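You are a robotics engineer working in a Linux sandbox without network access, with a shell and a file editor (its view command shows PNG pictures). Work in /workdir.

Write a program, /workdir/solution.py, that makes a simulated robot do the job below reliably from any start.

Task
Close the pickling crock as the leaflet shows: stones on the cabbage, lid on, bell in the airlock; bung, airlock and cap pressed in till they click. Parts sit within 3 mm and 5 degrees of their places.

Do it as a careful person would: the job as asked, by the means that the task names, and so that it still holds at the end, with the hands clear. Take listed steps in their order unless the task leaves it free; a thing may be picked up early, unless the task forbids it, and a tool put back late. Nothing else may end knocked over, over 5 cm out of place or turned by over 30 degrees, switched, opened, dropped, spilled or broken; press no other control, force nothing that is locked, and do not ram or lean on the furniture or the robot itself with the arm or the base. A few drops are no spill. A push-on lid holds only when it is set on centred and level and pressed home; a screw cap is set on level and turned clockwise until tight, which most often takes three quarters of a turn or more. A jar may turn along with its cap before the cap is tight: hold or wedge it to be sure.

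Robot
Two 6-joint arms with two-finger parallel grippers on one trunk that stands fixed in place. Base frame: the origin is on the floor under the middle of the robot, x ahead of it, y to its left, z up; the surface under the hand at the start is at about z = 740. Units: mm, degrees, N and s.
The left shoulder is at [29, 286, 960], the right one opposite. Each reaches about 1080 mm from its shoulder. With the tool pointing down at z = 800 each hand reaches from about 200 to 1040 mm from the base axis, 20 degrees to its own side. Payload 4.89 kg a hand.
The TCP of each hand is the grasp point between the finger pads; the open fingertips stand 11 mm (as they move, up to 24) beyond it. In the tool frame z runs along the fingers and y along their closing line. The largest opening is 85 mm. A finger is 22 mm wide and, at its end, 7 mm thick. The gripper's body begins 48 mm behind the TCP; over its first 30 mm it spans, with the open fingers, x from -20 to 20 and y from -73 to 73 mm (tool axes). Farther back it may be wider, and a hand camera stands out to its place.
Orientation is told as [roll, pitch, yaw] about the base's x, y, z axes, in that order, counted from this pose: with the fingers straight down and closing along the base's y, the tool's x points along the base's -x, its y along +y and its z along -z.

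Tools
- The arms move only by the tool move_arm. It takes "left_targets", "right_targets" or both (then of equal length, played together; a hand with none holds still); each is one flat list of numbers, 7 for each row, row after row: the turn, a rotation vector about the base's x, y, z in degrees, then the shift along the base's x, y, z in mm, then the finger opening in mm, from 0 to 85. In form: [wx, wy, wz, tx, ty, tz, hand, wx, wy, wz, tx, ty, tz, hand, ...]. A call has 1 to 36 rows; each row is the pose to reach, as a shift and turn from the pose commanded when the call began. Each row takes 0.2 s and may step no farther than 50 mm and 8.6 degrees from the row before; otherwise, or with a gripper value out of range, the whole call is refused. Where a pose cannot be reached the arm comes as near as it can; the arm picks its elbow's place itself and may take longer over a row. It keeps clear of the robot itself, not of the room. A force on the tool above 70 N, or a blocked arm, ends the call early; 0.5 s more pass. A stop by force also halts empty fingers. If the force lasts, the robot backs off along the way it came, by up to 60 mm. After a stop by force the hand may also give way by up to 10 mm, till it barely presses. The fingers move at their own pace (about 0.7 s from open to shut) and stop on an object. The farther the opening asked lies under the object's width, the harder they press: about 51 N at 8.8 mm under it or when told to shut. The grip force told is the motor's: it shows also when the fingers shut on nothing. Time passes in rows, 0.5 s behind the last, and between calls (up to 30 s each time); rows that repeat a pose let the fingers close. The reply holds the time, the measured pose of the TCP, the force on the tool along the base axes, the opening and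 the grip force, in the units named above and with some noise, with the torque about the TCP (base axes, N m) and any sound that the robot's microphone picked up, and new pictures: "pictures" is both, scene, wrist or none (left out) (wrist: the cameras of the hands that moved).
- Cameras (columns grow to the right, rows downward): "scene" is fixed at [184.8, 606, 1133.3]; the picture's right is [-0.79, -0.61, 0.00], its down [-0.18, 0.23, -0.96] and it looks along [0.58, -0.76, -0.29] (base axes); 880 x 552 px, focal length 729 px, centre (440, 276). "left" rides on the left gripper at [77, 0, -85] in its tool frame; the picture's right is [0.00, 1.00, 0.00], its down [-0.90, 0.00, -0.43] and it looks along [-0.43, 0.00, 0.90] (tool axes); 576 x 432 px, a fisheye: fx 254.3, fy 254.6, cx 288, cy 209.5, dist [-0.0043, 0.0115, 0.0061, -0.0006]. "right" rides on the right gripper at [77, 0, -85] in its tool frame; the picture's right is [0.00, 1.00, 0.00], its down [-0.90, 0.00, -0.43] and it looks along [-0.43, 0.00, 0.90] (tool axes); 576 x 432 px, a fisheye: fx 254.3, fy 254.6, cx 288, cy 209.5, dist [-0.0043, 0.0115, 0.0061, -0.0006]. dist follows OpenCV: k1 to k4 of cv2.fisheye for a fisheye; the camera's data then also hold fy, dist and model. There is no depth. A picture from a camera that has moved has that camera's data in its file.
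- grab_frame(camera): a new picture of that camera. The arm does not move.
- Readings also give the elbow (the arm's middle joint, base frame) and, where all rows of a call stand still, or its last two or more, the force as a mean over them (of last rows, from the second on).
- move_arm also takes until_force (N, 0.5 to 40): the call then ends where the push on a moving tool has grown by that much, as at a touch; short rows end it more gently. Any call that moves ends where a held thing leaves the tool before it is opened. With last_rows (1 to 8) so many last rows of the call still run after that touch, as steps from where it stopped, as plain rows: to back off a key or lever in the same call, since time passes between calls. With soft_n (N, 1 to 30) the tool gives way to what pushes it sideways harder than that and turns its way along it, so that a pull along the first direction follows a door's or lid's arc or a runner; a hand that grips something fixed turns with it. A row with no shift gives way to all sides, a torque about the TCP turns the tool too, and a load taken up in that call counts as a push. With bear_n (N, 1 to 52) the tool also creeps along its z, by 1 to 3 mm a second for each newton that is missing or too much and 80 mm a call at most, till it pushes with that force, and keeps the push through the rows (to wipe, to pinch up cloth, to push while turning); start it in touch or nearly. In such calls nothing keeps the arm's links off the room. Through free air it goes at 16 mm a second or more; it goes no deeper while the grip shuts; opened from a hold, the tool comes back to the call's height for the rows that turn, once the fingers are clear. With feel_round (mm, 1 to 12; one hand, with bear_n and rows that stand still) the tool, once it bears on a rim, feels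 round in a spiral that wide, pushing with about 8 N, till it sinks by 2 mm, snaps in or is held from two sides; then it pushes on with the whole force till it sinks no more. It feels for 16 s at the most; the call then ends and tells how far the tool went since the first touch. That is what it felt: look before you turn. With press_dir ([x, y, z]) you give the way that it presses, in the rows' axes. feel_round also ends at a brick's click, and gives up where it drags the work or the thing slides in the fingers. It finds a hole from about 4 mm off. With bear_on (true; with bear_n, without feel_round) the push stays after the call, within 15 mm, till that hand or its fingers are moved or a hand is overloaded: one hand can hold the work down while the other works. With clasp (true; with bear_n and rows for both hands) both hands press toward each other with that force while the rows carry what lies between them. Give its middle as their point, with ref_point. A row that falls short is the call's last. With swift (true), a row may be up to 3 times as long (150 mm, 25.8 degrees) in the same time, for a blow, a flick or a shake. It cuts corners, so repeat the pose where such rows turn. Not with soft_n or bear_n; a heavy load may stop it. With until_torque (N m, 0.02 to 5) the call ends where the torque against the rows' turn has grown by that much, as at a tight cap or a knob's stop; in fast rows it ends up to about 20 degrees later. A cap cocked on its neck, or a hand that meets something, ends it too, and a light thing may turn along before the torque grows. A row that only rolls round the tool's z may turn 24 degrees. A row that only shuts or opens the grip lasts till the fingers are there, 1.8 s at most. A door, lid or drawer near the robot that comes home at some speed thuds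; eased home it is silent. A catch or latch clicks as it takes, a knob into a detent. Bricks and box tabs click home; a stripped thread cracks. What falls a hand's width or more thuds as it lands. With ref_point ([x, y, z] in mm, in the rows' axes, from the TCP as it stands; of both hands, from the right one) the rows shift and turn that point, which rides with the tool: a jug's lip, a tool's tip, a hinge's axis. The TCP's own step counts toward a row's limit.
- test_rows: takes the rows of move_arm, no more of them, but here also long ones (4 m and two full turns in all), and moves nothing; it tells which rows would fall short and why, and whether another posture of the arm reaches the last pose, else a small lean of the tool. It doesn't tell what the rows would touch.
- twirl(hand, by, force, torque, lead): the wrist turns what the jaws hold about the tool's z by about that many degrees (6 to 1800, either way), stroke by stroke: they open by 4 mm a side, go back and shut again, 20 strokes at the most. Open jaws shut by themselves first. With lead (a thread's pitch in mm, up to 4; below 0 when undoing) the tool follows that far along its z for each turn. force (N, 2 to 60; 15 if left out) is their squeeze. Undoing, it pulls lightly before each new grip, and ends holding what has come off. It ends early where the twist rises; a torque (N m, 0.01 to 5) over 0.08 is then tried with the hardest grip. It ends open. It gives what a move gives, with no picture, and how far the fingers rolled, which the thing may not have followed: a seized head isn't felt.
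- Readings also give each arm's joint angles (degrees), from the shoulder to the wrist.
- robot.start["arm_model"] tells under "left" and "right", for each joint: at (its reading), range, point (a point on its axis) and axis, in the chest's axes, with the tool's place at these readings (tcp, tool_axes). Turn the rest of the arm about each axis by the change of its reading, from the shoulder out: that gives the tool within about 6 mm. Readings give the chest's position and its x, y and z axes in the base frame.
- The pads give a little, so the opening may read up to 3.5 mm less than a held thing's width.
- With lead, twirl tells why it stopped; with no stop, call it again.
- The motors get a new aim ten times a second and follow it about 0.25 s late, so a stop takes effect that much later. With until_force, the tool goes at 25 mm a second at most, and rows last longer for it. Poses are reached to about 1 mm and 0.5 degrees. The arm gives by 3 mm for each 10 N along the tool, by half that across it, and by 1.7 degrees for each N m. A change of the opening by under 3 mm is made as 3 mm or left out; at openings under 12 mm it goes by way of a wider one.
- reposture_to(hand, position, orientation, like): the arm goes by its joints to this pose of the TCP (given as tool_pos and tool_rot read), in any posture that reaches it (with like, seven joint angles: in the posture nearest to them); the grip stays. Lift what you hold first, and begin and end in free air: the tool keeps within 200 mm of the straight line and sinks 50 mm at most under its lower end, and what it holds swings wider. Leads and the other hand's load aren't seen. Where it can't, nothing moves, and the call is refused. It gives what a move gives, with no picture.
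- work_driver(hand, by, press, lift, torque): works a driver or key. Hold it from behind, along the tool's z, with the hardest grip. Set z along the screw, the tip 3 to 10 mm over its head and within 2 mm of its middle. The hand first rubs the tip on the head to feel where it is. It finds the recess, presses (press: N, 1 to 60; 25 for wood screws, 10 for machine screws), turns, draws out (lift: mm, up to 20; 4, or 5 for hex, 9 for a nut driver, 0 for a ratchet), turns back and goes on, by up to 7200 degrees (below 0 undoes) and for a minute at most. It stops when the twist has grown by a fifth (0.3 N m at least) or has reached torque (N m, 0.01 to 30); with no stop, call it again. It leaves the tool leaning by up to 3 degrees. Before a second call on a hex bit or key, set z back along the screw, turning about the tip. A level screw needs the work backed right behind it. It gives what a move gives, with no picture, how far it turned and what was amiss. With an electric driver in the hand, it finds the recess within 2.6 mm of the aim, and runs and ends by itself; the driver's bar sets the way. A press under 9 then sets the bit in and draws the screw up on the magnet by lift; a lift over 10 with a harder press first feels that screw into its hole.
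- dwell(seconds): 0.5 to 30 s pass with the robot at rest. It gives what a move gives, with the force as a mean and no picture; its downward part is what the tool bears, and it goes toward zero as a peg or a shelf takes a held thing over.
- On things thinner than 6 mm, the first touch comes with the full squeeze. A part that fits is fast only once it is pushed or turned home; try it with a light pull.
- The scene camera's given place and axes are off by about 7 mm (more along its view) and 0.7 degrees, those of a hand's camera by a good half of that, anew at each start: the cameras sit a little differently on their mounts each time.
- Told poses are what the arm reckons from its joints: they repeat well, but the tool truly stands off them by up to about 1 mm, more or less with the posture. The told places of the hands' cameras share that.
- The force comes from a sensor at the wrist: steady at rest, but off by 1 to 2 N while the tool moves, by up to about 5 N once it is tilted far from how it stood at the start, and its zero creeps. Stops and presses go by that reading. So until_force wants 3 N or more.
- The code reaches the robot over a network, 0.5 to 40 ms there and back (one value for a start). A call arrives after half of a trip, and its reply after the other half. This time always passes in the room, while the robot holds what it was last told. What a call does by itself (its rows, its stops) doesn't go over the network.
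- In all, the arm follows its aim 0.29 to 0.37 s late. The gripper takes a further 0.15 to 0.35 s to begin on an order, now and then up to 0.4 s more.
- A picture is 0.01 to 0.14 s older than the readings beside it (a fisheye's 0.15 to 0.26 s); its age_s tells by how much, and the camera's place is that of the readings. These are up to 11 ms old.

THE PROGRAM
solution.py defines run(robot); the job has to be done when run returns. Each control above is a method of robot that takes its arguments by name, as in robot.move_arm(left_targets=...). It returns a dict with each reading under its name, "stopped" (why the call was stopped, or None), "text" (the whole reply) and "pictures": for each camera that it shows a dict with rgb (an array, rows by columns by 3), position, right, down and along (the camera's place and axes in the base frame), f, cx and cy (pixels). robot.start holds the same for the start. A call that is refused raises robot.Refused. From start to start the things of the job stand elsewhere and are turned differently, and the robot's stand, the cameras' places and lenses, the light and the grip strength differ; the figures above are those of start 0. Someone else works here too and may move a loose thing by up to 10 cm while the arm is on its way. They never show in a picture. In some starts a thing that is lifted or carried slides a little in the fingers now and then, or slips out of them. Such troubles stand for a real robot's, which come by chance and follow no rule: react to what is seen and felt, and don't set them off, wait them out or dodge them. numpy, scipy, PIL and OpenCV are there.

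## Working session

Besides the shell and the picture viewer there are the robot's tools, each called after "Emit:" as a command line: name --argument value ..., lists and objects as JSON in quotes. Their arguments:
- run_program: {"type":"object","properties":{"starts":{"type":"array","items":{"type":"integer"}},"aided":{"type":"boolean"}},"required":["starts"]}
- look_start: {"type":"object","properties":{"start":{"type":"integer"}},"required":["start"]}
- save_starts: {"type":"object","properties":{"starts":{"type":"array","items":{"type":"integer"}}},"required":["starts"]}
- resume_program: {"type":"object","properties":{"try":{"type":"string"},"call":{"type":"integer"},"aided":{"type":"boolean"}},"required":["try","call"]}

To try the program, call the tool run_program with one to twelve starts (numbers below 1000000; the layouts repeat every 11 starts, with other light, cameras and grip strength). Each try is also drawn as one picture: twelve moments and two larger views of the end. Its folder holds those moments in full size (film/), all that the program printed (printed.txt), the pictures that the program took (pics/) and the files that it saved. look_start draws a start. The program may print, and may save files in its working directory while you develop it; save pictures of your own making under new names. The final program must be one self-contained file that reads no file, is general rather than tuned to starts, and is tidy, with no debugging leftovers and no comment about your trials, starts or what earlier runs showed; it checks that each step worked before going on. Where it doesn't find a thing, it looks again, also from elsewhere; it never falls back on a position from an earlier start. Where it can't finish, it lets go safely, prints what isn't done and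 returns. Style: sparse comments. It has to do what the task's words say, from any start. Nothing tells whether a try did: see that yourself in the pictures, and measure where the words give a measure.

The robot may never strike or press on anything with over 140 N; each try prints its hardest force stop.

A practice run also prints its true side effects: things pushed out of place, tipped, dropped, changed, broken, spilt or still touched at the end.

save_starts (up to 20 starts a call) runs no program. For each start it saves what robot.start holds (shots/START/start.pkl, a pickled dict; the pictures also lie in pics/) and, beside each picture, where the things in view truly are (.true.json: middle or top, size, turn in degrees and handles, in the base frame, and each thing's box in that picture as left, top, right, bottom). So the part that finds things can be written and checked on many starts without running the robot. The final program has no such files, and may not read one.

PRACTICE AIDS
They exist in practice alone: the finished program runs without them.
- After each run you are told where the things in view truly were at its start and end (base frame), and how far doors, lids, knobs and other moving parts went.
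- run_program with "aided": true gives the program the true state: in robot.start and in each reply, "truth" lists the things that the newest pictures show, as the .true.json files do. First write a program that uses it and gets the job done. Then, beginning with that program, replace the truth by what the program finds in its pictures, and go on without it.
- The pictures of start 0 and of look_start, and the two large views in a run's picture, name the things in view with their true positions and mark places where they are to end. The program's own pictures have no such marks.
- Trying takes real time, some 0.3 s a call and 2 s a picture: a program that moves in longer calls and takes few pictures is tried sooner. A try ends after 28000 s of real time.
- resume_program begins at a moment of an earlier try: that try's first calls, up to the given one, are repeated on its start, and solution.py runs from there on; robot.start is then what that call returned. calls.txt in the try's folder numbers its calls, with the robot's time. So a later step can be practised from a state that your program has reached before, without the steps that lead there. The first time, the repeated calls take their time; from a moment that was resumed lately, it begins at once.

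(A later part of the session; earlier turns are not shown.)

Emit:
run_program --starts '[35,36,37,38,39,40,41,42]' --aided true

```text
start 35: the program ran to its end; ended at 643 s after 334 calls; force stops 0; side effects: none; picture: runs/024_start35/film.png
truly, at the start (base frame, mm): pickling crock middle [818.0, -131.0, 797.0], turned -4.0 degrees; pickling stone middle [766.0, 195.0, 757.0], turned 180.0 degrees; pickling stone middle [937.0, 268.0, 757.0], turned -86.0 degrees; oak lid middle [768.0, -402.0, 759.0], turned 90.0 degrees; float bell middle [502.0, -274.0, 766.0], turned -122.0 degrees; bored bung middle [558.0, -330.0, 752.0], turned -141.0 degrees; airlock middle [754.0, 63.0, 758.0], turned -90.0 degrees; airlock cap middle [674.0, -242.0, 746.0], turned 146.0 degrees; airlock holder middle [790.0, 300.0, 754.0], turned -90.0 degrees
truly, at the end (base frame, mm): pickling crock middle [818.0, -131.0, 797.0], turned -4.0 degrees; oak lid middle [820.0, -131.0, 866.0], turned 115.0 degrees; float bell middle [819.0, -131.0, 926.0], turned -108.0 degrees; bored bung middle [820.0, -131.0, 884.0], turned -147.0 degrees; airlock middle [820.0, -131.0, 916.0], turned -52.0 degrees; airlock cap middle [820.0, -131.0, 956.0], turned 134.0 degrees
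 37  67.1    !!  ['heard: thud']
Trying again: the left arm let the held thing go.
Trying again: the left arm let the held thing go.
Trying again: the right arm let the held thing go.
131 238.6    !!  ['heard: thud']
Trying again: the right arm let the held thing go.
Trying again: the bung did not stay where it was put.
Trying again: the airlock is not where it was.
218 439.7    !!  ['heard: thud']
Trying again: the left arm let the held thing go.
266 530.5    !!  ['heard: thud']
Trying again: the right arm let the held thing go.
295 579.1    !!  ['heard: thud']
Trying again: the right arm let the held thing go.
The crock is closed.

start 36: the program ran to its end; ended at 619 s after 327 calls; force stops 0; side effects: none; picture: runs/024_start36/film.png
truly, at the start (base frame, mm): pickling crock middle [878.0, -140.0, 797.0], turned 97.0 degrees; pickling stone middle [582.0, -25.0, 757.0], turned 122.0 degrees; pickling stone middle [815.0, 50.0, 757.0], turned 16.0 degrees; oak lid middle [873.0, -377.0, 759.0], turned -68.0 degrees; float bell middle [689.0, -234.0, 766.0], turned 30.0 degrees; bored bung middle [717.0, -322.0, 752.0], turned -107.0 degrees; airlock middle [857.0, 175.0, 758.0], turned 1.0 degrees; airlock cap middle [978.0, -563.0, 746.0], turned 112.0 degrees; airlock holder middle [840.0, 250.0, 754.0], turned -90.0 degrees
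truly, at the end (base frame, mm): pickling crock middle [878.0, -140.0, 797.0], turned 97.0 degrees; oak lid middle [878.0, -140.0, 866.0], turned 14.0 degrees; float bell middle [879.0, -140.0, 926.0], turned -110.0 degrees; bored bung middle [878.0, -140.0, 884.0], turned 149.0 degrees; airlock middle [878.0, -140.0, 916.0], turned 163.0 degrees; airlock cap middle [878.0, -140.0, 956.0], turned 132.0 degrees
Trying again: the right arm let the held thing go.
 70 128.2    !!  ['heard: thud']
Trying again: the right arm let the held thing go.
Trying again: the right arm let the held thing go.
Trying again: the right arm let the held thing go.
Trying again: the left arm let the held thing go.
238 445.6    !!  ['heard: thud']
Trying again: the right arm let the held thing go.
Trying again: the bell does not show between the fingers.
Trying again: the right arm let the held thing go.
The crock is closed.

start 37: the program ran to its end; ended at 237 s after 112 calls; force stops 1, the hardest at 84 N; side effects: none; picture: runs/024_start37/film.png
truly, at the start (base frame, mm): pickling crock middle [837.0, -228.0, 797.0], turned -17.0 degrees; pickling stone middle [666.0, -35.0, 757.0], turned -14.0 degrees; pickling stone middle [904.0, -22.0, 757.0], turned 24.0 degrees; oak lid middle [669.0, -562.0, 759.0], turned 62.0 degrees; float bell middle [675.0, -392.0, 766.0], turned 154.0 degrees; bored bung middle [646.0, -297.0, 752.0], turned -145.0 degrees; airlock middle [707.0, 106.0, 758.0], turned 171.0 degrees; airlock cap middle [954.0, -425.0, 746.0], turned 136.0 degrees; airlock holder middle [840.0, 150.0, 754.0], turned -90.0 degrees
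truly, at the end (base frame, mm): pickling crock middle [837.0, -228.0, 797.0], turned -17.0 degrees; pickling stone middle [673.0, -30.0, 761.0], turned 38.0 degrees; pickling stone middle [904.0, -22.0, 757.0], turned 24.0 degrees; oak lid middle [669.0, -562.0, 759.0], turned 62.0 degrees; float bell middle [675.0, -392.0, 766.0], turned 154.0 degrees; bored bung middle [646.0, -297.0, 752.0], turned -145.0 degrees; airlock middle [707.0, 106.0, 758.0], turned 171.0 degrees; airlock cap middle [954.0, -425.0, 746.0], turned 136.0 degrees
an: row 3 (row 3: joint 6 at its end (1 is at the shoulder); short by 4.0 mm and 1.0 degrees)', 'stops so far: 1, the hardest at 84 N']
106 225.0    !!  ['right hand out of reach, approached as far as the arm can: row 5 (row 5: joint 6 at its end (1 is at the shoulder); short by 3.0 mm and 2.0 degrees)', 'stops so far: 1, the hardest at 84 N']
Traceback (most recent call last):
  File "solution.py", line 1623, in g
    try: return f(*a)
                ~^^^^
  File "solution.py", line 1537, in work
    self.install(upset)
    ~~~~~~~~~~~~^^^^^^^
  File "solution.py", line 1524, in install
    self.place(thing)
    ~~~~~~~~~~^^^^^^^
  File "solution.py", line 1513, in place
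    self.pick(thing, move)
    ~~~~~~~~~^^^^^^^^^^^^^
  File "solution.py", line 1599, in g
    t = _time.process_time(); r = f(*a, **k)
                                  ~^^^^^^^^^
  File "solution.py", line 1324, in pick
    arm.straight(grasp(), 3, until_force=6)
    ~~~~~~~~~~~~^^^^^^^^^^^^^^^^^^^^^^^^^^^
  File "solution.py", line 809, in straight
    return self.follow([shift(way * s) @ turn(rotation * s, start[:3, 3]) @ start
           ~~~~~~~~~~~^^^^^^^^^^^^^^^^^^^^^^^^^^^^^^^^^^^^^^^^^^^^^^^^^^^^^^^^^^^
  File "solution.py", line 1661, in _faulty
    return _follow(self, poses, **options)
  File "solution.py", line 800, in follow
    stopped = self.command(rows + rows[-1:], **options)
  File "solution.py", line 784, in command
    self.readings = self.robot.move_arm(**{f'{self.name}_targets': rows}, **options)
                    ~~~~~~~~~~~~~~~~~~~^^^^^^^^^^^^^^^^^^^^^^^^^^^^^^^^^^^^^^^^^^^^^
  File "solution.py", line 1577, in call
    r = getattr(s.r, name)(**kw); _S['n'] += 1
Refused: row 1 steps farther than a row can; nothing moved
Stopped: row 1 steps farther than a row can; nothing moved.
107 226.7    !!  ['stops so far: 1, the hardest at 84 N']
108 232.2    !!  ['stops so far: 1, the hardest at 84 N']
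109 234.5    !!  ['stops so far: 1, the hardest at 84 N']
110 235.8    !!  ['stops so far: 1, the hardest at 84 N']
111 237.1    !!  ['stops so far: 1, the hardest at 84 N']
Not done: stone, stone, lid, bung, airlock, bell, cap.

start 38: the program ran to its end; ended at 932 s after 522 calls; force stops 0; side effects: none; picture: runs/024_start38/film.png
truly, at the start (base frame, mm): pickling crock middle [795.0, -172.0, 797.0], turned -90.0 degrees; pickling stone middle [696.0, 120.0, 757.0], turned 96.0 degrees; pickling stone middle [832.0, 42.0, 757.0], turned 125.0 degrees; oak lid middle [789.0, -406.0, 759.0], turned 60.0 degrees; float bell middle [626.0, -128.0, 766.0], turned 48.0 degrees; bored bung middle [602.0, -502.0, 752.0], turned -58.0 degrees; airlock middle [541.0, -135.0, 758.0], turned 34.0 degrees; airlock cap middle [893.0, -591.0, 746.0], turned 63.0 degrees; airlock holder middle [790.0, 200.0, 754.0], turned -90.0 degrees
truly, at the end (base frame, mm): pickling crock middle [795.0, -172.0, 797.0], turned -90.0 degrees; oak lid middle [795.0, -172.0, 866.0], turned 75.0 degrees; float bell middle [795.0, -172.0, 926.0], turned 24.0 degrees; bored bung middle [795.0, -172.0, 884.0], turned -121.0 degrees; airlock middle [795.0, -172.0, 916.0], turned 107.0 degrees; airlock cap middle [795.0, -172.0, 956.0], turned 109.0 degrees
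Trying again: the left arm let the held thing go.
Trying again: the right arm let the held thing go.
Trying again: the stone is not where it was.
123 239.4    !!  ['heard: thud']
Trying again: the right arm let the held thing go.
Trying again: the right arm let the held thing go.
Trying again: the right arm let the held thing go.
Trying again: the bell is not where it was.
271 501.3    !!  ['heard: thud, thud']
Trying again: the right arm let the held thing go.
Trying again: the bell does not go in.
Trying again: the bell does not go in.
Trying again: the bell does not go in.
Trying again: the right arm let the held thing go.
The crock is closed.

start 39: the program ran to its end; ended at 655 s after 317 calls; force stops 0; side effects: kraut airlock on the floor; picture: runs/024_start39/film.png
truly, at the start (base frame, mm): pickling crock middle [827.0, -86.0, 797.0], turned -177.0 degrees; pickling stone middle [589.0, 36.0, 757.0], turned -173.0 degrees; pickling stone middle [845.0, 112.0, 757.0], turned -152.0 degrees; oak lid middle [783.0, -322.0, 759.0], turned -65.0 degrees; float bell middle [695.0, -173.0, 766.0], turned -95.0 degrees; bored bung middle [695.0, -115.0, 752.0], turned -97.0 degrees; airlock middle [899.0, 241.0, 758.0], turned -38.0 degrees; airlock cap middle [662.0, -524.0, 746.0], turned -7.0 degrees; airlock holder middle [790.0, 250.0, 754.0], turned -90.0 degrees
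truly, at the end (base frame, mm): pickling crock middle [827.0, -86.0, 797.0], turned -177.0 degrees; oak lid middle [827.0, -87.0, 866.0], turned -36.0 degrees; float bell middle [695.0, -173.0, 766.0], turned -95.0 degrees; bored bung middle [827.0, -87.0, 884.0], turned -93.0 degrees; airlock cap middle [662.0, -524.0, 746.0], turned -7.0 degrees
Trying again: the left arm let the held thing go.
 73 139.2    !! stopped in row 5 (right hand): the held thing left the tool; the commanded pose is now the measured one []
Trying again: the right arm let the held thing go.
Trying again: the right arm let the held thing go.
Trying again: the right arm let the held thing go.
Trying again: the bung is not between the fingers.
Trying again: the bung does not show between the fingers.
214 418.3    !!  ['heard: thud, thud, thud']
Trying again: the left arm let the held thing go.
Stopped: the airlock was not found.
Not done: airlock, bell, cap.

start 40: the program ran to its end; ended at 753 s after 402 calls; force stops 0; side effects: none; picture: runs/024_start40/film.png
truly, at the start (base frame, mm): pickling crock middle [840.0, -97.0, 797.0], turned 86.0 degrees; pickling stone middle [898.0, 94.0, 757.0], turned 162.0 degrees; pickling stone middle [704.0, 121.0, 757.0], turned -104.0 degrees; oak lid middle [837.0, -298.0, 759.0], turned -89.0 degrees; float bell middle [707.0, -431.0, 766.0], turned 62.0 degrees; bored bung middle [639.0, -17.0, 752.0], turned 155.0 degrees; airlock middle [805.0, 399.0, 758.0], turned 163.0 degrees; airlock cap middle [778.0, -558.0, 746.0], turned 1.0 degrees; airlock holder middle [788.0, 285.0, 754.0], turned -114.0 degrees
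truly, at the end (base frame, mm): pickling crock middle [840.0, -97.0, 797.0], turned 86.0 degrees; oak lid middle [840.0, -97.0, 866.0], turned -72.0 degrees; float bell middle [841.0, -96.0, 926.0], turned -158.0 degrees; bored bung middle [840.0, -97.0, 884.0], turned -74.0 degrees; airlock middle [840.0, -97.0, 916.0], turned 140.0 degrees; airlock cap middle [840.0, -97.0, 956.0], turned 23.0 degrees
Trying again: the right arm let the held thing go.
Trying again: the stone is not where it was.
Trying again: the left arm let the held thing go.
Trying again: the right arm let the held thing go.
Trying again: the right arm let the held thing go.
Trying again: the bung is not between the fingers.
224 427.6    !! stopped in row 4 (right hand): the held thing left the tool; the commanded pose is now the measured one []
Trying again: the right arm stopped in row 4 (right hand): the held thing left the tool; the commanded pose is now the measured one.
Trying again: the left arm let the held thing go.
Trying again: the right arm let the held thing go.
343 653.2    !! stopped in row 8 (right hand): the held thing left the tool; the commanded pose is now the measured one []
Trying again: the right arm stopped in row 8 (right hand): the held thing left the tool; the commanded pose is now the measured one.
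Trying again: the right arm let the held thing go.
The crock is closed.

start 41: the program ran to its end; ended at 1394 s after 899 calls; force stops 0; side effects: none; picture: runs/024_start41/film.png
truly, at the start (base frame, mm): pickling crock middle [856.0, -311.0, 797.0], turned 0.0 degrees; pickling stone middle [664.0, 122.0, 757.0], turned 116.0 degrees; pickling stone middle [868.0, -50.0, 757.0], turned 102.0 degrees; oak lid middle [551.0, -290.0, 759.0], turned 161.0 degrees; float bell middle [778.0, 66.0, 766.0], turned 56.0 degrees; bored bung middle [589.0, -133.0, 752.0], turned 26.0 degrees; airlock middle [646.0, 285.0, 758.0], turned 124.0 degrees; airlock cap middle [880.0, -466.0, 746.0], turned 116.0 degrees; airlock holder middle [790.0, 300.0, 754.0], turned -90.0 degrees
truly, at the end (base frame, mm): pickling crock middle [856.0, -311.0, 797.0], turned 0.0 degrees; oak lid middle [854.0, -310.0, 866.0], turned 160.0 degrees; float bell middle [854.0, -310.0, 926.0], turned -47.0 degrees; bored bung middle [854.0, -310.0, 884.0], turned 126.0 degrees; airlock middle [854.0, -310.0, 916.0], turned 161.0 degrees; airlock cap middle [535.0, 14.0, 746.0], turned -136.0 degrees
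Trying again: the right arm let the held thing go.
Trying again: the right arm let the held thing go.
105 185.4    !!  ['heard: thud']
Trying again: the right arm let the held thing go.
134 230.5    !!  ['heard: thud']
Trying again: the right arm let the held thing go.
Trying again: the left arm let the held thing go.
Trying again: the right arm let the held thing go.
Trying again: the right arm let the held thing go.
Trying again: the cap does not go in.
Trying again: the cap does not go in.
Trying again: the cap does not go in.
Trying again: the cap does not go in.
Trying again: the cap does not go in.
Trying again: the cap does not go in.
Trying again: the cap did not stay where it was put.
Trying again: the cap does not go in.
Trying again: the cap does not go in.
Trying again: the cap does not go in.
Trying again: the cap does not go in.
798 1247.0    !! stopped in row 6 (right hand): the held thing left the tool; the commanded pose is now the measured one []
Trying again: the right arm stopped in row 6 (right hand): the held thing left the tool; the commanded pose is now the measured one.
Trying again: the cap does not go in.
Stopped: the cap does not go in.
Not done: cap.

start 42: the program ran to its end; ended at 549 s after 296 calls; force stops 0; side effects: none; picture: runs/024_start42/film.png
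truly, at the start (base frame, mm): pickling crock middle [792.0, -235.0, 797.0], turned -90.0 degrees; pickling stone middle [586.0, -145.0, 757.0], turned 163.0 degrees; pickling stone middle [965.0, 115.0, 757.0], turned -60.0 degrees; oak lid middle [783.0, -436.0, 759.0], turned -89.0 degrees; float bell middle [891.0, -593.0, 766.0], turned -4.0 degrees; bored bung middle [639.0, -246.0, 752.0], turned -14.0 degrees; airlock middle [774.0, 21.0, 758.0], turned 74.0 degrees; airlock cap middle [761.0, -720.0, 746.0], turned 174.0 degrees; airlock holder middle [790.0, 150.0, 754.0], turned -90.0 degrees
truly, at the end (base frame, mm): pickling crock middle [792.0, -235.0, 797.0], turned -90.0 degrees; oak lid middle [792.0, -235.0, 866.0], turned -36.0 degrees; float bell middle [792.0, -235.0, 926.0], turned 9.0 degrees; bored bung middle [792.0, -235.0, 884.0], turned 0.0 degrees; airlock middle [792.0, -235.0, 916.0], turned -133.0 degrees; airlock cap middle [792.0, -235.0, 956.0], turned -159.0 degrees
 38  72.7    !!  ['heard: thud']
Trying again: the right arm let the held thing go.
Trying again: the left arm let the held thing go.
Trying again: the right arm let the held thing go.
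Trying again: the right arm let the held thing go.
Trying again: the left arm let the held thing go.
Trying again: the right arm let the held thing go.
Trying again: the right arm let the held thing go.
The crock is closed.
```

```bash
cd /workdir; ./lg 024_start37 "INJECTED stone" 1 42 | cut -c1-170 | grep -v "^[0-9]* [0-9.]* !! \['stops so far"
```

```text
55 109.0 pick w14.0 f46 F[-0.5 0. 2.7]
57 113.8 INJECTED stone row 7 [ 804. -178. 889.]
Trying again: the right arm let the held thing go.
61 119.3 r crock [837.3, -226.3, 797.0] t0.0 err [0.3, 1.7, 0.0] T0 q[0.99]
67 128.3 examine at [ 804. -178.]: stone [738.5, -51.3, 759.9] t141.9 err [-0.5, 1.7, -1.1] T142 dyaw 0.9 q0.86 ASKEW (6.2s)
73 145.0 examine at [739. -51.]: stone [738.5, -51.4, 760.4] t142.4 err [-0.5, 1.6, -0.6] T142 dyaw 0.4 q0.96 ASKEW (6.1s)
73 145.0 plan NO PLAN
Trying again: the stone had to be pushed clear.
81 174.5 r crock [837.7, -226.5, 797.0] t0.0 err [0.7, 1.5, 0.0] T0 q[0.99]
87 183.3 examine at [739. -51.]: stone [672.8, -29.0, 760.9] t141.5 err [-0.2, 1.0, -0.1] T142 dyaw -0.3 q0.91 ASKEW (5.6s)
87 183.3 plan stone pick [52.0, 0.0, 38.0] right RELAY cost 8.3 open 38 place [504.0, -82.0, 795.0] [-54.0, 0.0, 0.0]
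89 194.0 r stone [674.2, -28.7, 760.8] t141.1 err [1.2, 1.3, -0.2] T142 dyaw 1.7 q[0.93]
90 195.1 !! stopped in row 3 (right hand): the force on the tool passed its limit at 84 N (the readings are from after the stop); the commanded pose is now the measured o
91 196.0 !! stopped in row 2 (right hand): the force on the tool changed by as much as was asked; the commanded pose now lies on the row's line, as far along as the tool 
Trying again: the fingers met something on the way to the stone.
94 200.6 r crock [837.4, -226.5, 797.0] t0.0 err [0.4, 1.5, 0.0] T0 q[1.0]
100 209.4 examine at [674. -29.]: stone [672.9, -29.1, 761.1] t141.9 err [-0.1, 0.9, 0.1] T142 dyaw -0.2 q0.94 ASKEW (5.9s)
100 209.4 plan stone pick [-56.0, 17.0, -167.0] right RELAY cost 14.5 open 38 place [545.0, -114.0, 793.0] [58.0, 17.0, 115.0] (1.5s)
101 221.0 !! ['right hand out of reach, approached as far as the arm can: row 18 (row 18: joint 6 at its end (1 is at the shoulder); short by 12.0 mm and 1.0 degrees)', '
102 221.0 r stone [672.9, -28.5, 760.4] t141.7 err [-0.1, 1.5, -0.6] T142 dyaw 0.6 q[0.95]
103 222.0 !! ['right hand out of reach, approached as far as the arm can: row 1 (row 1: joint 6 at its end (1 is at the shoulder); short by 14.0 mm and 4.0 degrees)', 'st
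104 223.2 !! ['right hand out of reach, approached as far as the arm can: row 3 (row 3: joint 6 at its end (1 is at the shoulder); short by 4.0 mm and 1.0 degrees)', 'sto
105 223.2 r stone [673.8, -27.1, 760.1] t141.8 err [0.8, 2.9, -0.9] T142 dyaw 0.5 q[0.97]
106 225.0 !! ['right hand out of reach, approached as far as the arm can: row 5 (row 5: joint 6 at its end (1 is at the shoulder); short by 3.0 mm and 2.0 degrees)', 'sto
Traceback (most recent call last):
File "solution.py", line 1623, in g
try: return f(*a)
~^^^^
File "solution.py", line 1537, in work
self.install(upset)
~~~~~~~~~~~~^^^^^^^
File "solution.py", line 1524, in install
self.place(thing)
~~~~~~~~~~^^^^^^^
File "solution.py", line 1513, in place
self.pick(thing, move)
~~~~~~~~~^^^^^^^^^^^^^
File "solution.py", line 1599, in g
t = _time.process_time(); r = f(*a, **k)
```

```bash
cd /workdir && ./lg 024_start38 "INJECTED bell" 1 22 | cut -c1-150; echo; ./lg 024_start41 "INJECTED cap" 1 14 | cut -c1-150
```

```text
271 501.3 !! ['heard: thud, thud']
272 503.4 INJECTED bell row 9 [ 794. -173. 990.]
Trying again: the right arm let the held thing go.
275 507.5 r lid [794.6, -172.3, 866.0] t0.0 err [-0.4, -0.3, 0.0] T0 q[1.0]
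275 507.5 seen_in_seat False bell [794.2, -172.7, 990.5] t0.1 err [269.2, -86.7, 238.5] T90 q[0.11]
281 517.0 examine at [ 794. -173.]: bell [519.4, -89.4, 752.1] t90.0 err [-5.6, -3.4, 0.1] T90 q0.39 (5.5s)
287 532.8 examine at [519. -89.]: bell [525.7, -85.4, 752.1] t90.0 err [0.7, 0.6, 0.1] T90 q1.00 (4.4s)
287 532.8 plan bell pick [0.0, 30.0, 24.0] right RELAY cost 4.6 open 46 place [520.0, -4.0, 802.0] [-0.0, -60.0, 30.0]
289 541.8 r bell [524.9, -85.6, 752.1] t90.0 err [-0.1, 0.4, 0.1] T90 q[0.89]
291 544.3 r bell [525.0, -85.3, 752.1] t90.0 err [-0.0, 0.7, 0.1] T90 q[0.92]
292 546.2 pick w24.0 f48 F[1.3 1.4 1.7]
294 550.5 ch bell [533.5, 3.5, 793.3] t0.4 err [-1.5, -0.5, 3.3] T179 q[0.43, 0.36] w24.0
296 553.9 lower True F[-2.8 -3.2 -1. ] foot-seat -156.7
299 557.1 r bell [537.4, 4.9, 766.0] t0.0 err [2.4, 1.9, -0.0] T180 q[0.93]
299 557.1 plan bell pick [0.0, -0.0, 30.0] right final cost 0.0 open 46 place [795.0, -172.0, 983.0] [0.0, 0.0, 15.0]
301 560.4 r bell [535.5, 3.9, 766.0] t0.0 err [0.5, 0.9, -0.0] T180 q[1.0]
303 562.5 r bell [535.4, 4.0, 766.0] t0.0 err [0.4, 1.0, -0.0] T180 q[0.96]
304 564.4 pick w24.0 f48 F[-0.1 -0.3 0.4]
306 568.5 ch bell [795.1, -172.3, 990.3] t0.2 err [1.1, 0.7, 0.3] T180 q[0.71, 0.71] w24.0
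306 568.5 r lid [794.6, -172.3, 866.0] t0.0 err [-0.4, -0.3, 0.0] T0 q[0.97]
307 571.4 lower True F[-0.5 0.4 1.2] foot-seat 36.1
309 573.0 ch bell [794.0, -172.4, 990.7] t0.4 err [1.0, 0.6, -0.3] T180 q[0.73, 0.78] w24.0
309 573.0 r lid [794.6, -172.4, 866.0] t0.0 err [-0.4, -0.4, 0.0] T0 q[0.98]
311 574.2 ch bell [795.8, -171.3, 991.9] t0.1 err [0.8, 0.7, -0.1] T180 q[0.74, 0.72] w24.0

275 492.0 pick w42.8 f47 F[ 0.5 -0.5 0. ]
277 495.8 INJECTED cap row 2 [ 878. -460. 883.]
Trying again: the right arm let the held thing go.
281 502.9 r lid [853.4, -310.1, 866.0] t0.0 err [-0.6, -0.1, 0.0] T0 q[0.97]
281 502.9 seen_in_seat False cap [878.2, -459.5, 882.9] t0.3 err [29.2, 37.5, 136.9] T180 q[0.0]
287 511.9 examine at [ 878. -460.]: cap [848.8, -497.5, 746.0] t0.0 err [-0.2, -0.5, 0.0] T180 q0.89 (2.9s)
287 511.9 plan cap pick [-0.0, 0.0, -15.0] right final cost 0.0 open 65 place [853.0, -310.0, 974.0] [0.0, 0.0, 0.0]
289 518.4 r cap [848.2, -496.7, 746.0] t0.0 err [-0.8, 0.3, 0.0] T180 q[0.97]
291 520.2 r cap [848.4, -496.6, 746.0] t0.0 err [-0.6, 0.4, 0.0] T180 q[0.96]
292 522.0 pick w42.8 f47 F[-0.7 -0.2 0.2]
294 525.4 ch cap [853.1, -310.3, 970.7] t0.3 err [0.1, 0.7, -1.3] T178 q[0.98, 0.98] w42.8
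294 525.4 r lid [853.8, -310.5, 866.0] t0.0 err [-0.2, -0.5, 0.0] T0 q[1.0]
295 527.1 lower True F[-0.7 -0.6 -0.1] foot-seat 8.1
297 528.0 ch cap [854.3, -310.6, 970.7] t0.5 err [0.3, 0.4, -0.3] T179 q[0.97, 0.98] w42.8
297 528.0 r lid [853.1, -310.3, 866.0] t0.0 err [-0.9, -0.3, 0.0] T0 q[0.99]
298 529.7 lower True F[ 0. -0.3 -0.1] foot-seat 7.9
```

```bash
cd /workdir; wc -l src/*.py; cat src/c_arm.py
```

```text
  293 src/a_shapes.py
  394 src/b_vision.py
  187 src/c_arm.py
  690 src/d_job.py
   77 src/z_dev.py
   20 src/z_fault.py
 1661 total

# ---------------------------------------------------------------- moving

class Heights:
    """How high the things stand over each cell, grown by margins."""

    def __init__(self, things):
        self.maps = {0: np.full(Plan.SHAPE, TABLE, np.float32)}
        parts = [part for thing in things if thing.kind is not CROCK for part in thing.parts]
        parts.sort(key=lambda part: part[:, 2].max())
        for crock in (thing for thing in things if thing.kind is CROCK):
            parts = crock.parts + [apply(crock.pose, ring(CROCK.hole[0], STONE.seat))] + parts
        for part in parts:
            Plan.paint(self.maps[0], part, part[:, 2].max())

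    def gap(self, points, margin):
        """The least height of points over whatever stands within a margin of them."""
        if margin not in self.maps:
            self.maps[margin] = cv2.dilate(self.maps[0], Plan.disc(margin))
        i, j = Plan.cells(points).T
        return (points[:, 2] - self.maps[margin][i, j]).min()


class Arm:
    def __init__(self, robot, name, readings):
        self.robot, self.name, self.readings = robot, name, readings
        self.mount, self.calibrated = CAMERA_MOUNT, False
        self.balance, self.grey = np.ones(3, np.float32), None
        self.grip = 85.0
        self.load = self.hold = None
        self.heard = ''
        model = readings['arm_model'][name]
        joints = np.array(model['point']) + readings['chest position']
        across, ahead = np.array(model['axis'][1]), np.array(model['axis'][5])
        self.base = joints[0]
        self.length = sum(norm(np.cross(joints[b] - joints[a], across)) for a, b in ((1, 3), (3, 4)))
        self.offset = (joints[5] - joints[0]) @ across
        self.wrist = abs((joints[6] - joints[5]) @ ahead)
        self.stem = (np.array(model['tcp']) - model['point'][5]) @ np.array(model['tool_axes'][2])
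        self.side = np.sign(self.base[1])
        self.home = tool_pose([self.base[0] + 430, self.base[1] + 60 * self.side, TABLE + 320], [0, 0, 0])

    def read(self, what):
        return self.readings[f'{self.name}_{what}']

    @property
    def tool(self):
        return tool_pose(self.read('tool_pos'), self.read('tool_rot'))

    @property
    def opening(self):
        return float(self.read('opening'))

    @property
    def force(self):
        return np.array(self.read('contact_force'))

    def bearing(self, point):
        return heading(point[:2] - self.base[:2])

    def posture(self, pose):
        """How strained a tool pose is, and points under the wrist and forearm; None out of reach."""
        along = pose[:3, 2]
        wrist = pose[:3, 3] - self.stem * along
        out = wrist - self.base
        if norm(out[:2]) < 260:
            return None
        azimuth = np.arctan2(out[1], out[0]) - np.arcsin(self.offset / norm(out[:2]))
        across = np.array([-np.sin(azimuth), np.cos(azimuth), 0])
        ahead = unit(np.cross(along, across))
        knuckle = wrist - self.wrist * ahead
        forearm = knuckle - self.offset * across
        slack = self.length - norm(forearm - self.base)
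        roll = abs(np.degrees(np.arctan2(-pose[:3, 1] @ ahead, -pose[:3, 0] @ ahead)))
        if not 8 < slack < 520 or roll > 165 or abs(along @ across) > 0.88:
            return None
        strain = max(0, 45 - slack) / 15 + (roll / 90) ** 2 + 2 * (along @ across) ** 2
        links = np.array([wrist, knuckle, (knuckle + forearm) / 2, forearm])
        return strain, (links[:, None] + np.vstack([ring(62, -30, 10), ring(30, -62, 6)])).reshape(-1, 3)

    def in_reach(self, pose):
        """The pose, drawn toward the middle of the arm's range as far as needed."""
        inward = unit((self.base - pose[:3, 3]) * [1, 1, 0])
        if norm((self.base - pose[:3, 3])[:2]) < 550:
            inward = -inward
        for distance in range(0, 300, 8):
            if self.posture(shift(distance * inward) @ pose):
                return shift(distance * inward) @ pose
        return pose

    def body(self, pose, cloud):
        posture = self.posture(pose)
        return np.vstack([apply(pose, cloud), posture[1]]) if posture else apply(pose, cloud)

    def command(self, rows, **options):
        rows = [float(x) for row in rows for x in (*row, np.clip(self.grip, 0, 85))]
        self.readings = self.robot.move_arm(**{f'{self.name}_targets': rows}, **options)
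        self.heard += str(self.readings.get('heard') or '')
        if self.load:
            self.load.pose = self.tool @ self.hold
        return self.readings['stopped']

    def follow(self, poses, **options):
        """Moves through poses that lie a row apart, and tells why it stopped, if it did."""
        while poses:
            start, rows = self.tool, []
            for pose in poses[:34]:
                rotation = turn_between(start, pose)
                if norm(rotation) > 150:
                    break
                rows.append(np.r_[rotation, (pose - start)[:3, 3]])
            poses = poses[len(rows):]
            stopped = self.command(rows + rows[-1:], **options)
            if stopped:
                return stopped
        return None

    def straight(self, goal, step=20.0, **options):
        start = self.tool
        way, rotation = (goal - start)[:3, 3], turn_between(start, goal)
        count = int(max(norm(way) / step, norm(rotation) / 6)) + 1
        return self.follow([shift(way * s) @ turn(rotation * s, start[:3, 3]) @ start
                            for s in np.arange(1, count + 1) / count], **options)

    def nudge(self, way):
        return self.command([np.r_[0, 0, 0, way]] * 3)

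        self.grip = opening
        self.command([np.zeros(6)] * 3)

    def travel(self, goal, heights):
        """Goes to a pose over everything on the way; a load stays low where it can."""
        cloud = hand_points(max(self.opening, self.grip))
        if self.load:
            cloud = np.vstack([cloud, apply(self.hold, self.load.kind.points)])
        ends = []
        for pose in (self.tool, goal):
            angles, bearing = tool_angles(pose), self.bearing(pose[:3, 3]) + 10 * self.side
            ends.append(np.r_[pose[:3, 3], angles[:2], bearing + wrap(angles[2] - bearing)])
        span = ends[1] - ends[0]
        count = int(max(norm(span[:2]) / 20, norm(span[3:]) / 6)) + 2
        way = np.linspace(ends[0], ends[1], count)
        clear, level = (18, 45) if self.load else (25, 75)
        for spot in way:
            for _ in range(2):
                body = self.body(tool_pose(spot[:3], spot[3:]), cloud)
                need = spot[2] + max(clear - heights.gap(body, 35), TABLE + level - body[:, 2].min())
                spot[2] = need if self.load else max(need, spot[2])
                spot[:3] = self.in_reach(tool_pose(spot[:3], spot[3:]))[:3, 3]
        apart = abs(np.arange(count)[:, None] - np.arange(count)) * max(norm(span[:2]) / count, 5)
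        way[:, 2] = (np.r_[ends[0][2], way[1:-1, 2], ends[1][2]].clip(way[:, 2]) - 1.5 * apart).max(1)
        way = np.vstack([ends[0], way, ends[1]])
        steps = np.diff(way, axis=0)
        pace = np.maximum(norm(steps[:, :3], axis=1) / (32 if self.load else 44), norm(steps[:, 3:], axis=1) / 6.5)
        run = np.r_[0, np.cumsum(pace + 1e-6)]
        speeds = np.ones(int(np.ceil(run[-1])) + 1)
        speeds[[0, -1]] = 0.5
        marks = np.cumsum(speeds) / speeds.sum() * run[-1]
        rows = np.array([np.interp(marks, run, column) for column in way.T]).T
        return self.follow([tool_pose(row[:3], row[3:]) for row in rows])

    def lower(self, depth, force, aside=(0, 0), slow=7.0):
        """Goes down till a touch, slowly over the last part; tells whether it touched."""
        fast = max(depth - slow, 0)
        marks = np.r_[np.linspace(0, fast, int(np.ceil(fast / 3.5)) + 1)[1:], np.arange(fast + 1, depth + 1, 1.0)]
        start = self.tool
        return self.follow([shift([*aside, -z]) @ start for z in marks], until_force=force)

    def press(self, most):
        """Pushes down in steps, giving way sideways, till a click or a force; then eases off."""
        self.heard = ''
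        self.nudge([0, 0, 0])
        rest, start = self.force, self.tool[2, 3]
        for _ in range(15):
            stopped = self.nudge(np.r_[np.clip(0.15 * (self.force - rest)[:2], -0.6, 0.6), -3.0])
            clicked = 'snap' in self.heard or 'click' in self.heard
            if clicked or stopped or (self.force - rest)[2] > most or start - self.tool[2, 3] > 6:
                break
        for _ in range(4):
            if (self.force - rest)[2] > 3:
                self.nudge([0, 0, 0.5 * (self.force - rest)[2]])
        return clicked

    def look(self):
        return View(self, self.robot.grab_frame(camera=self.name)['pictures'][self.name])
```

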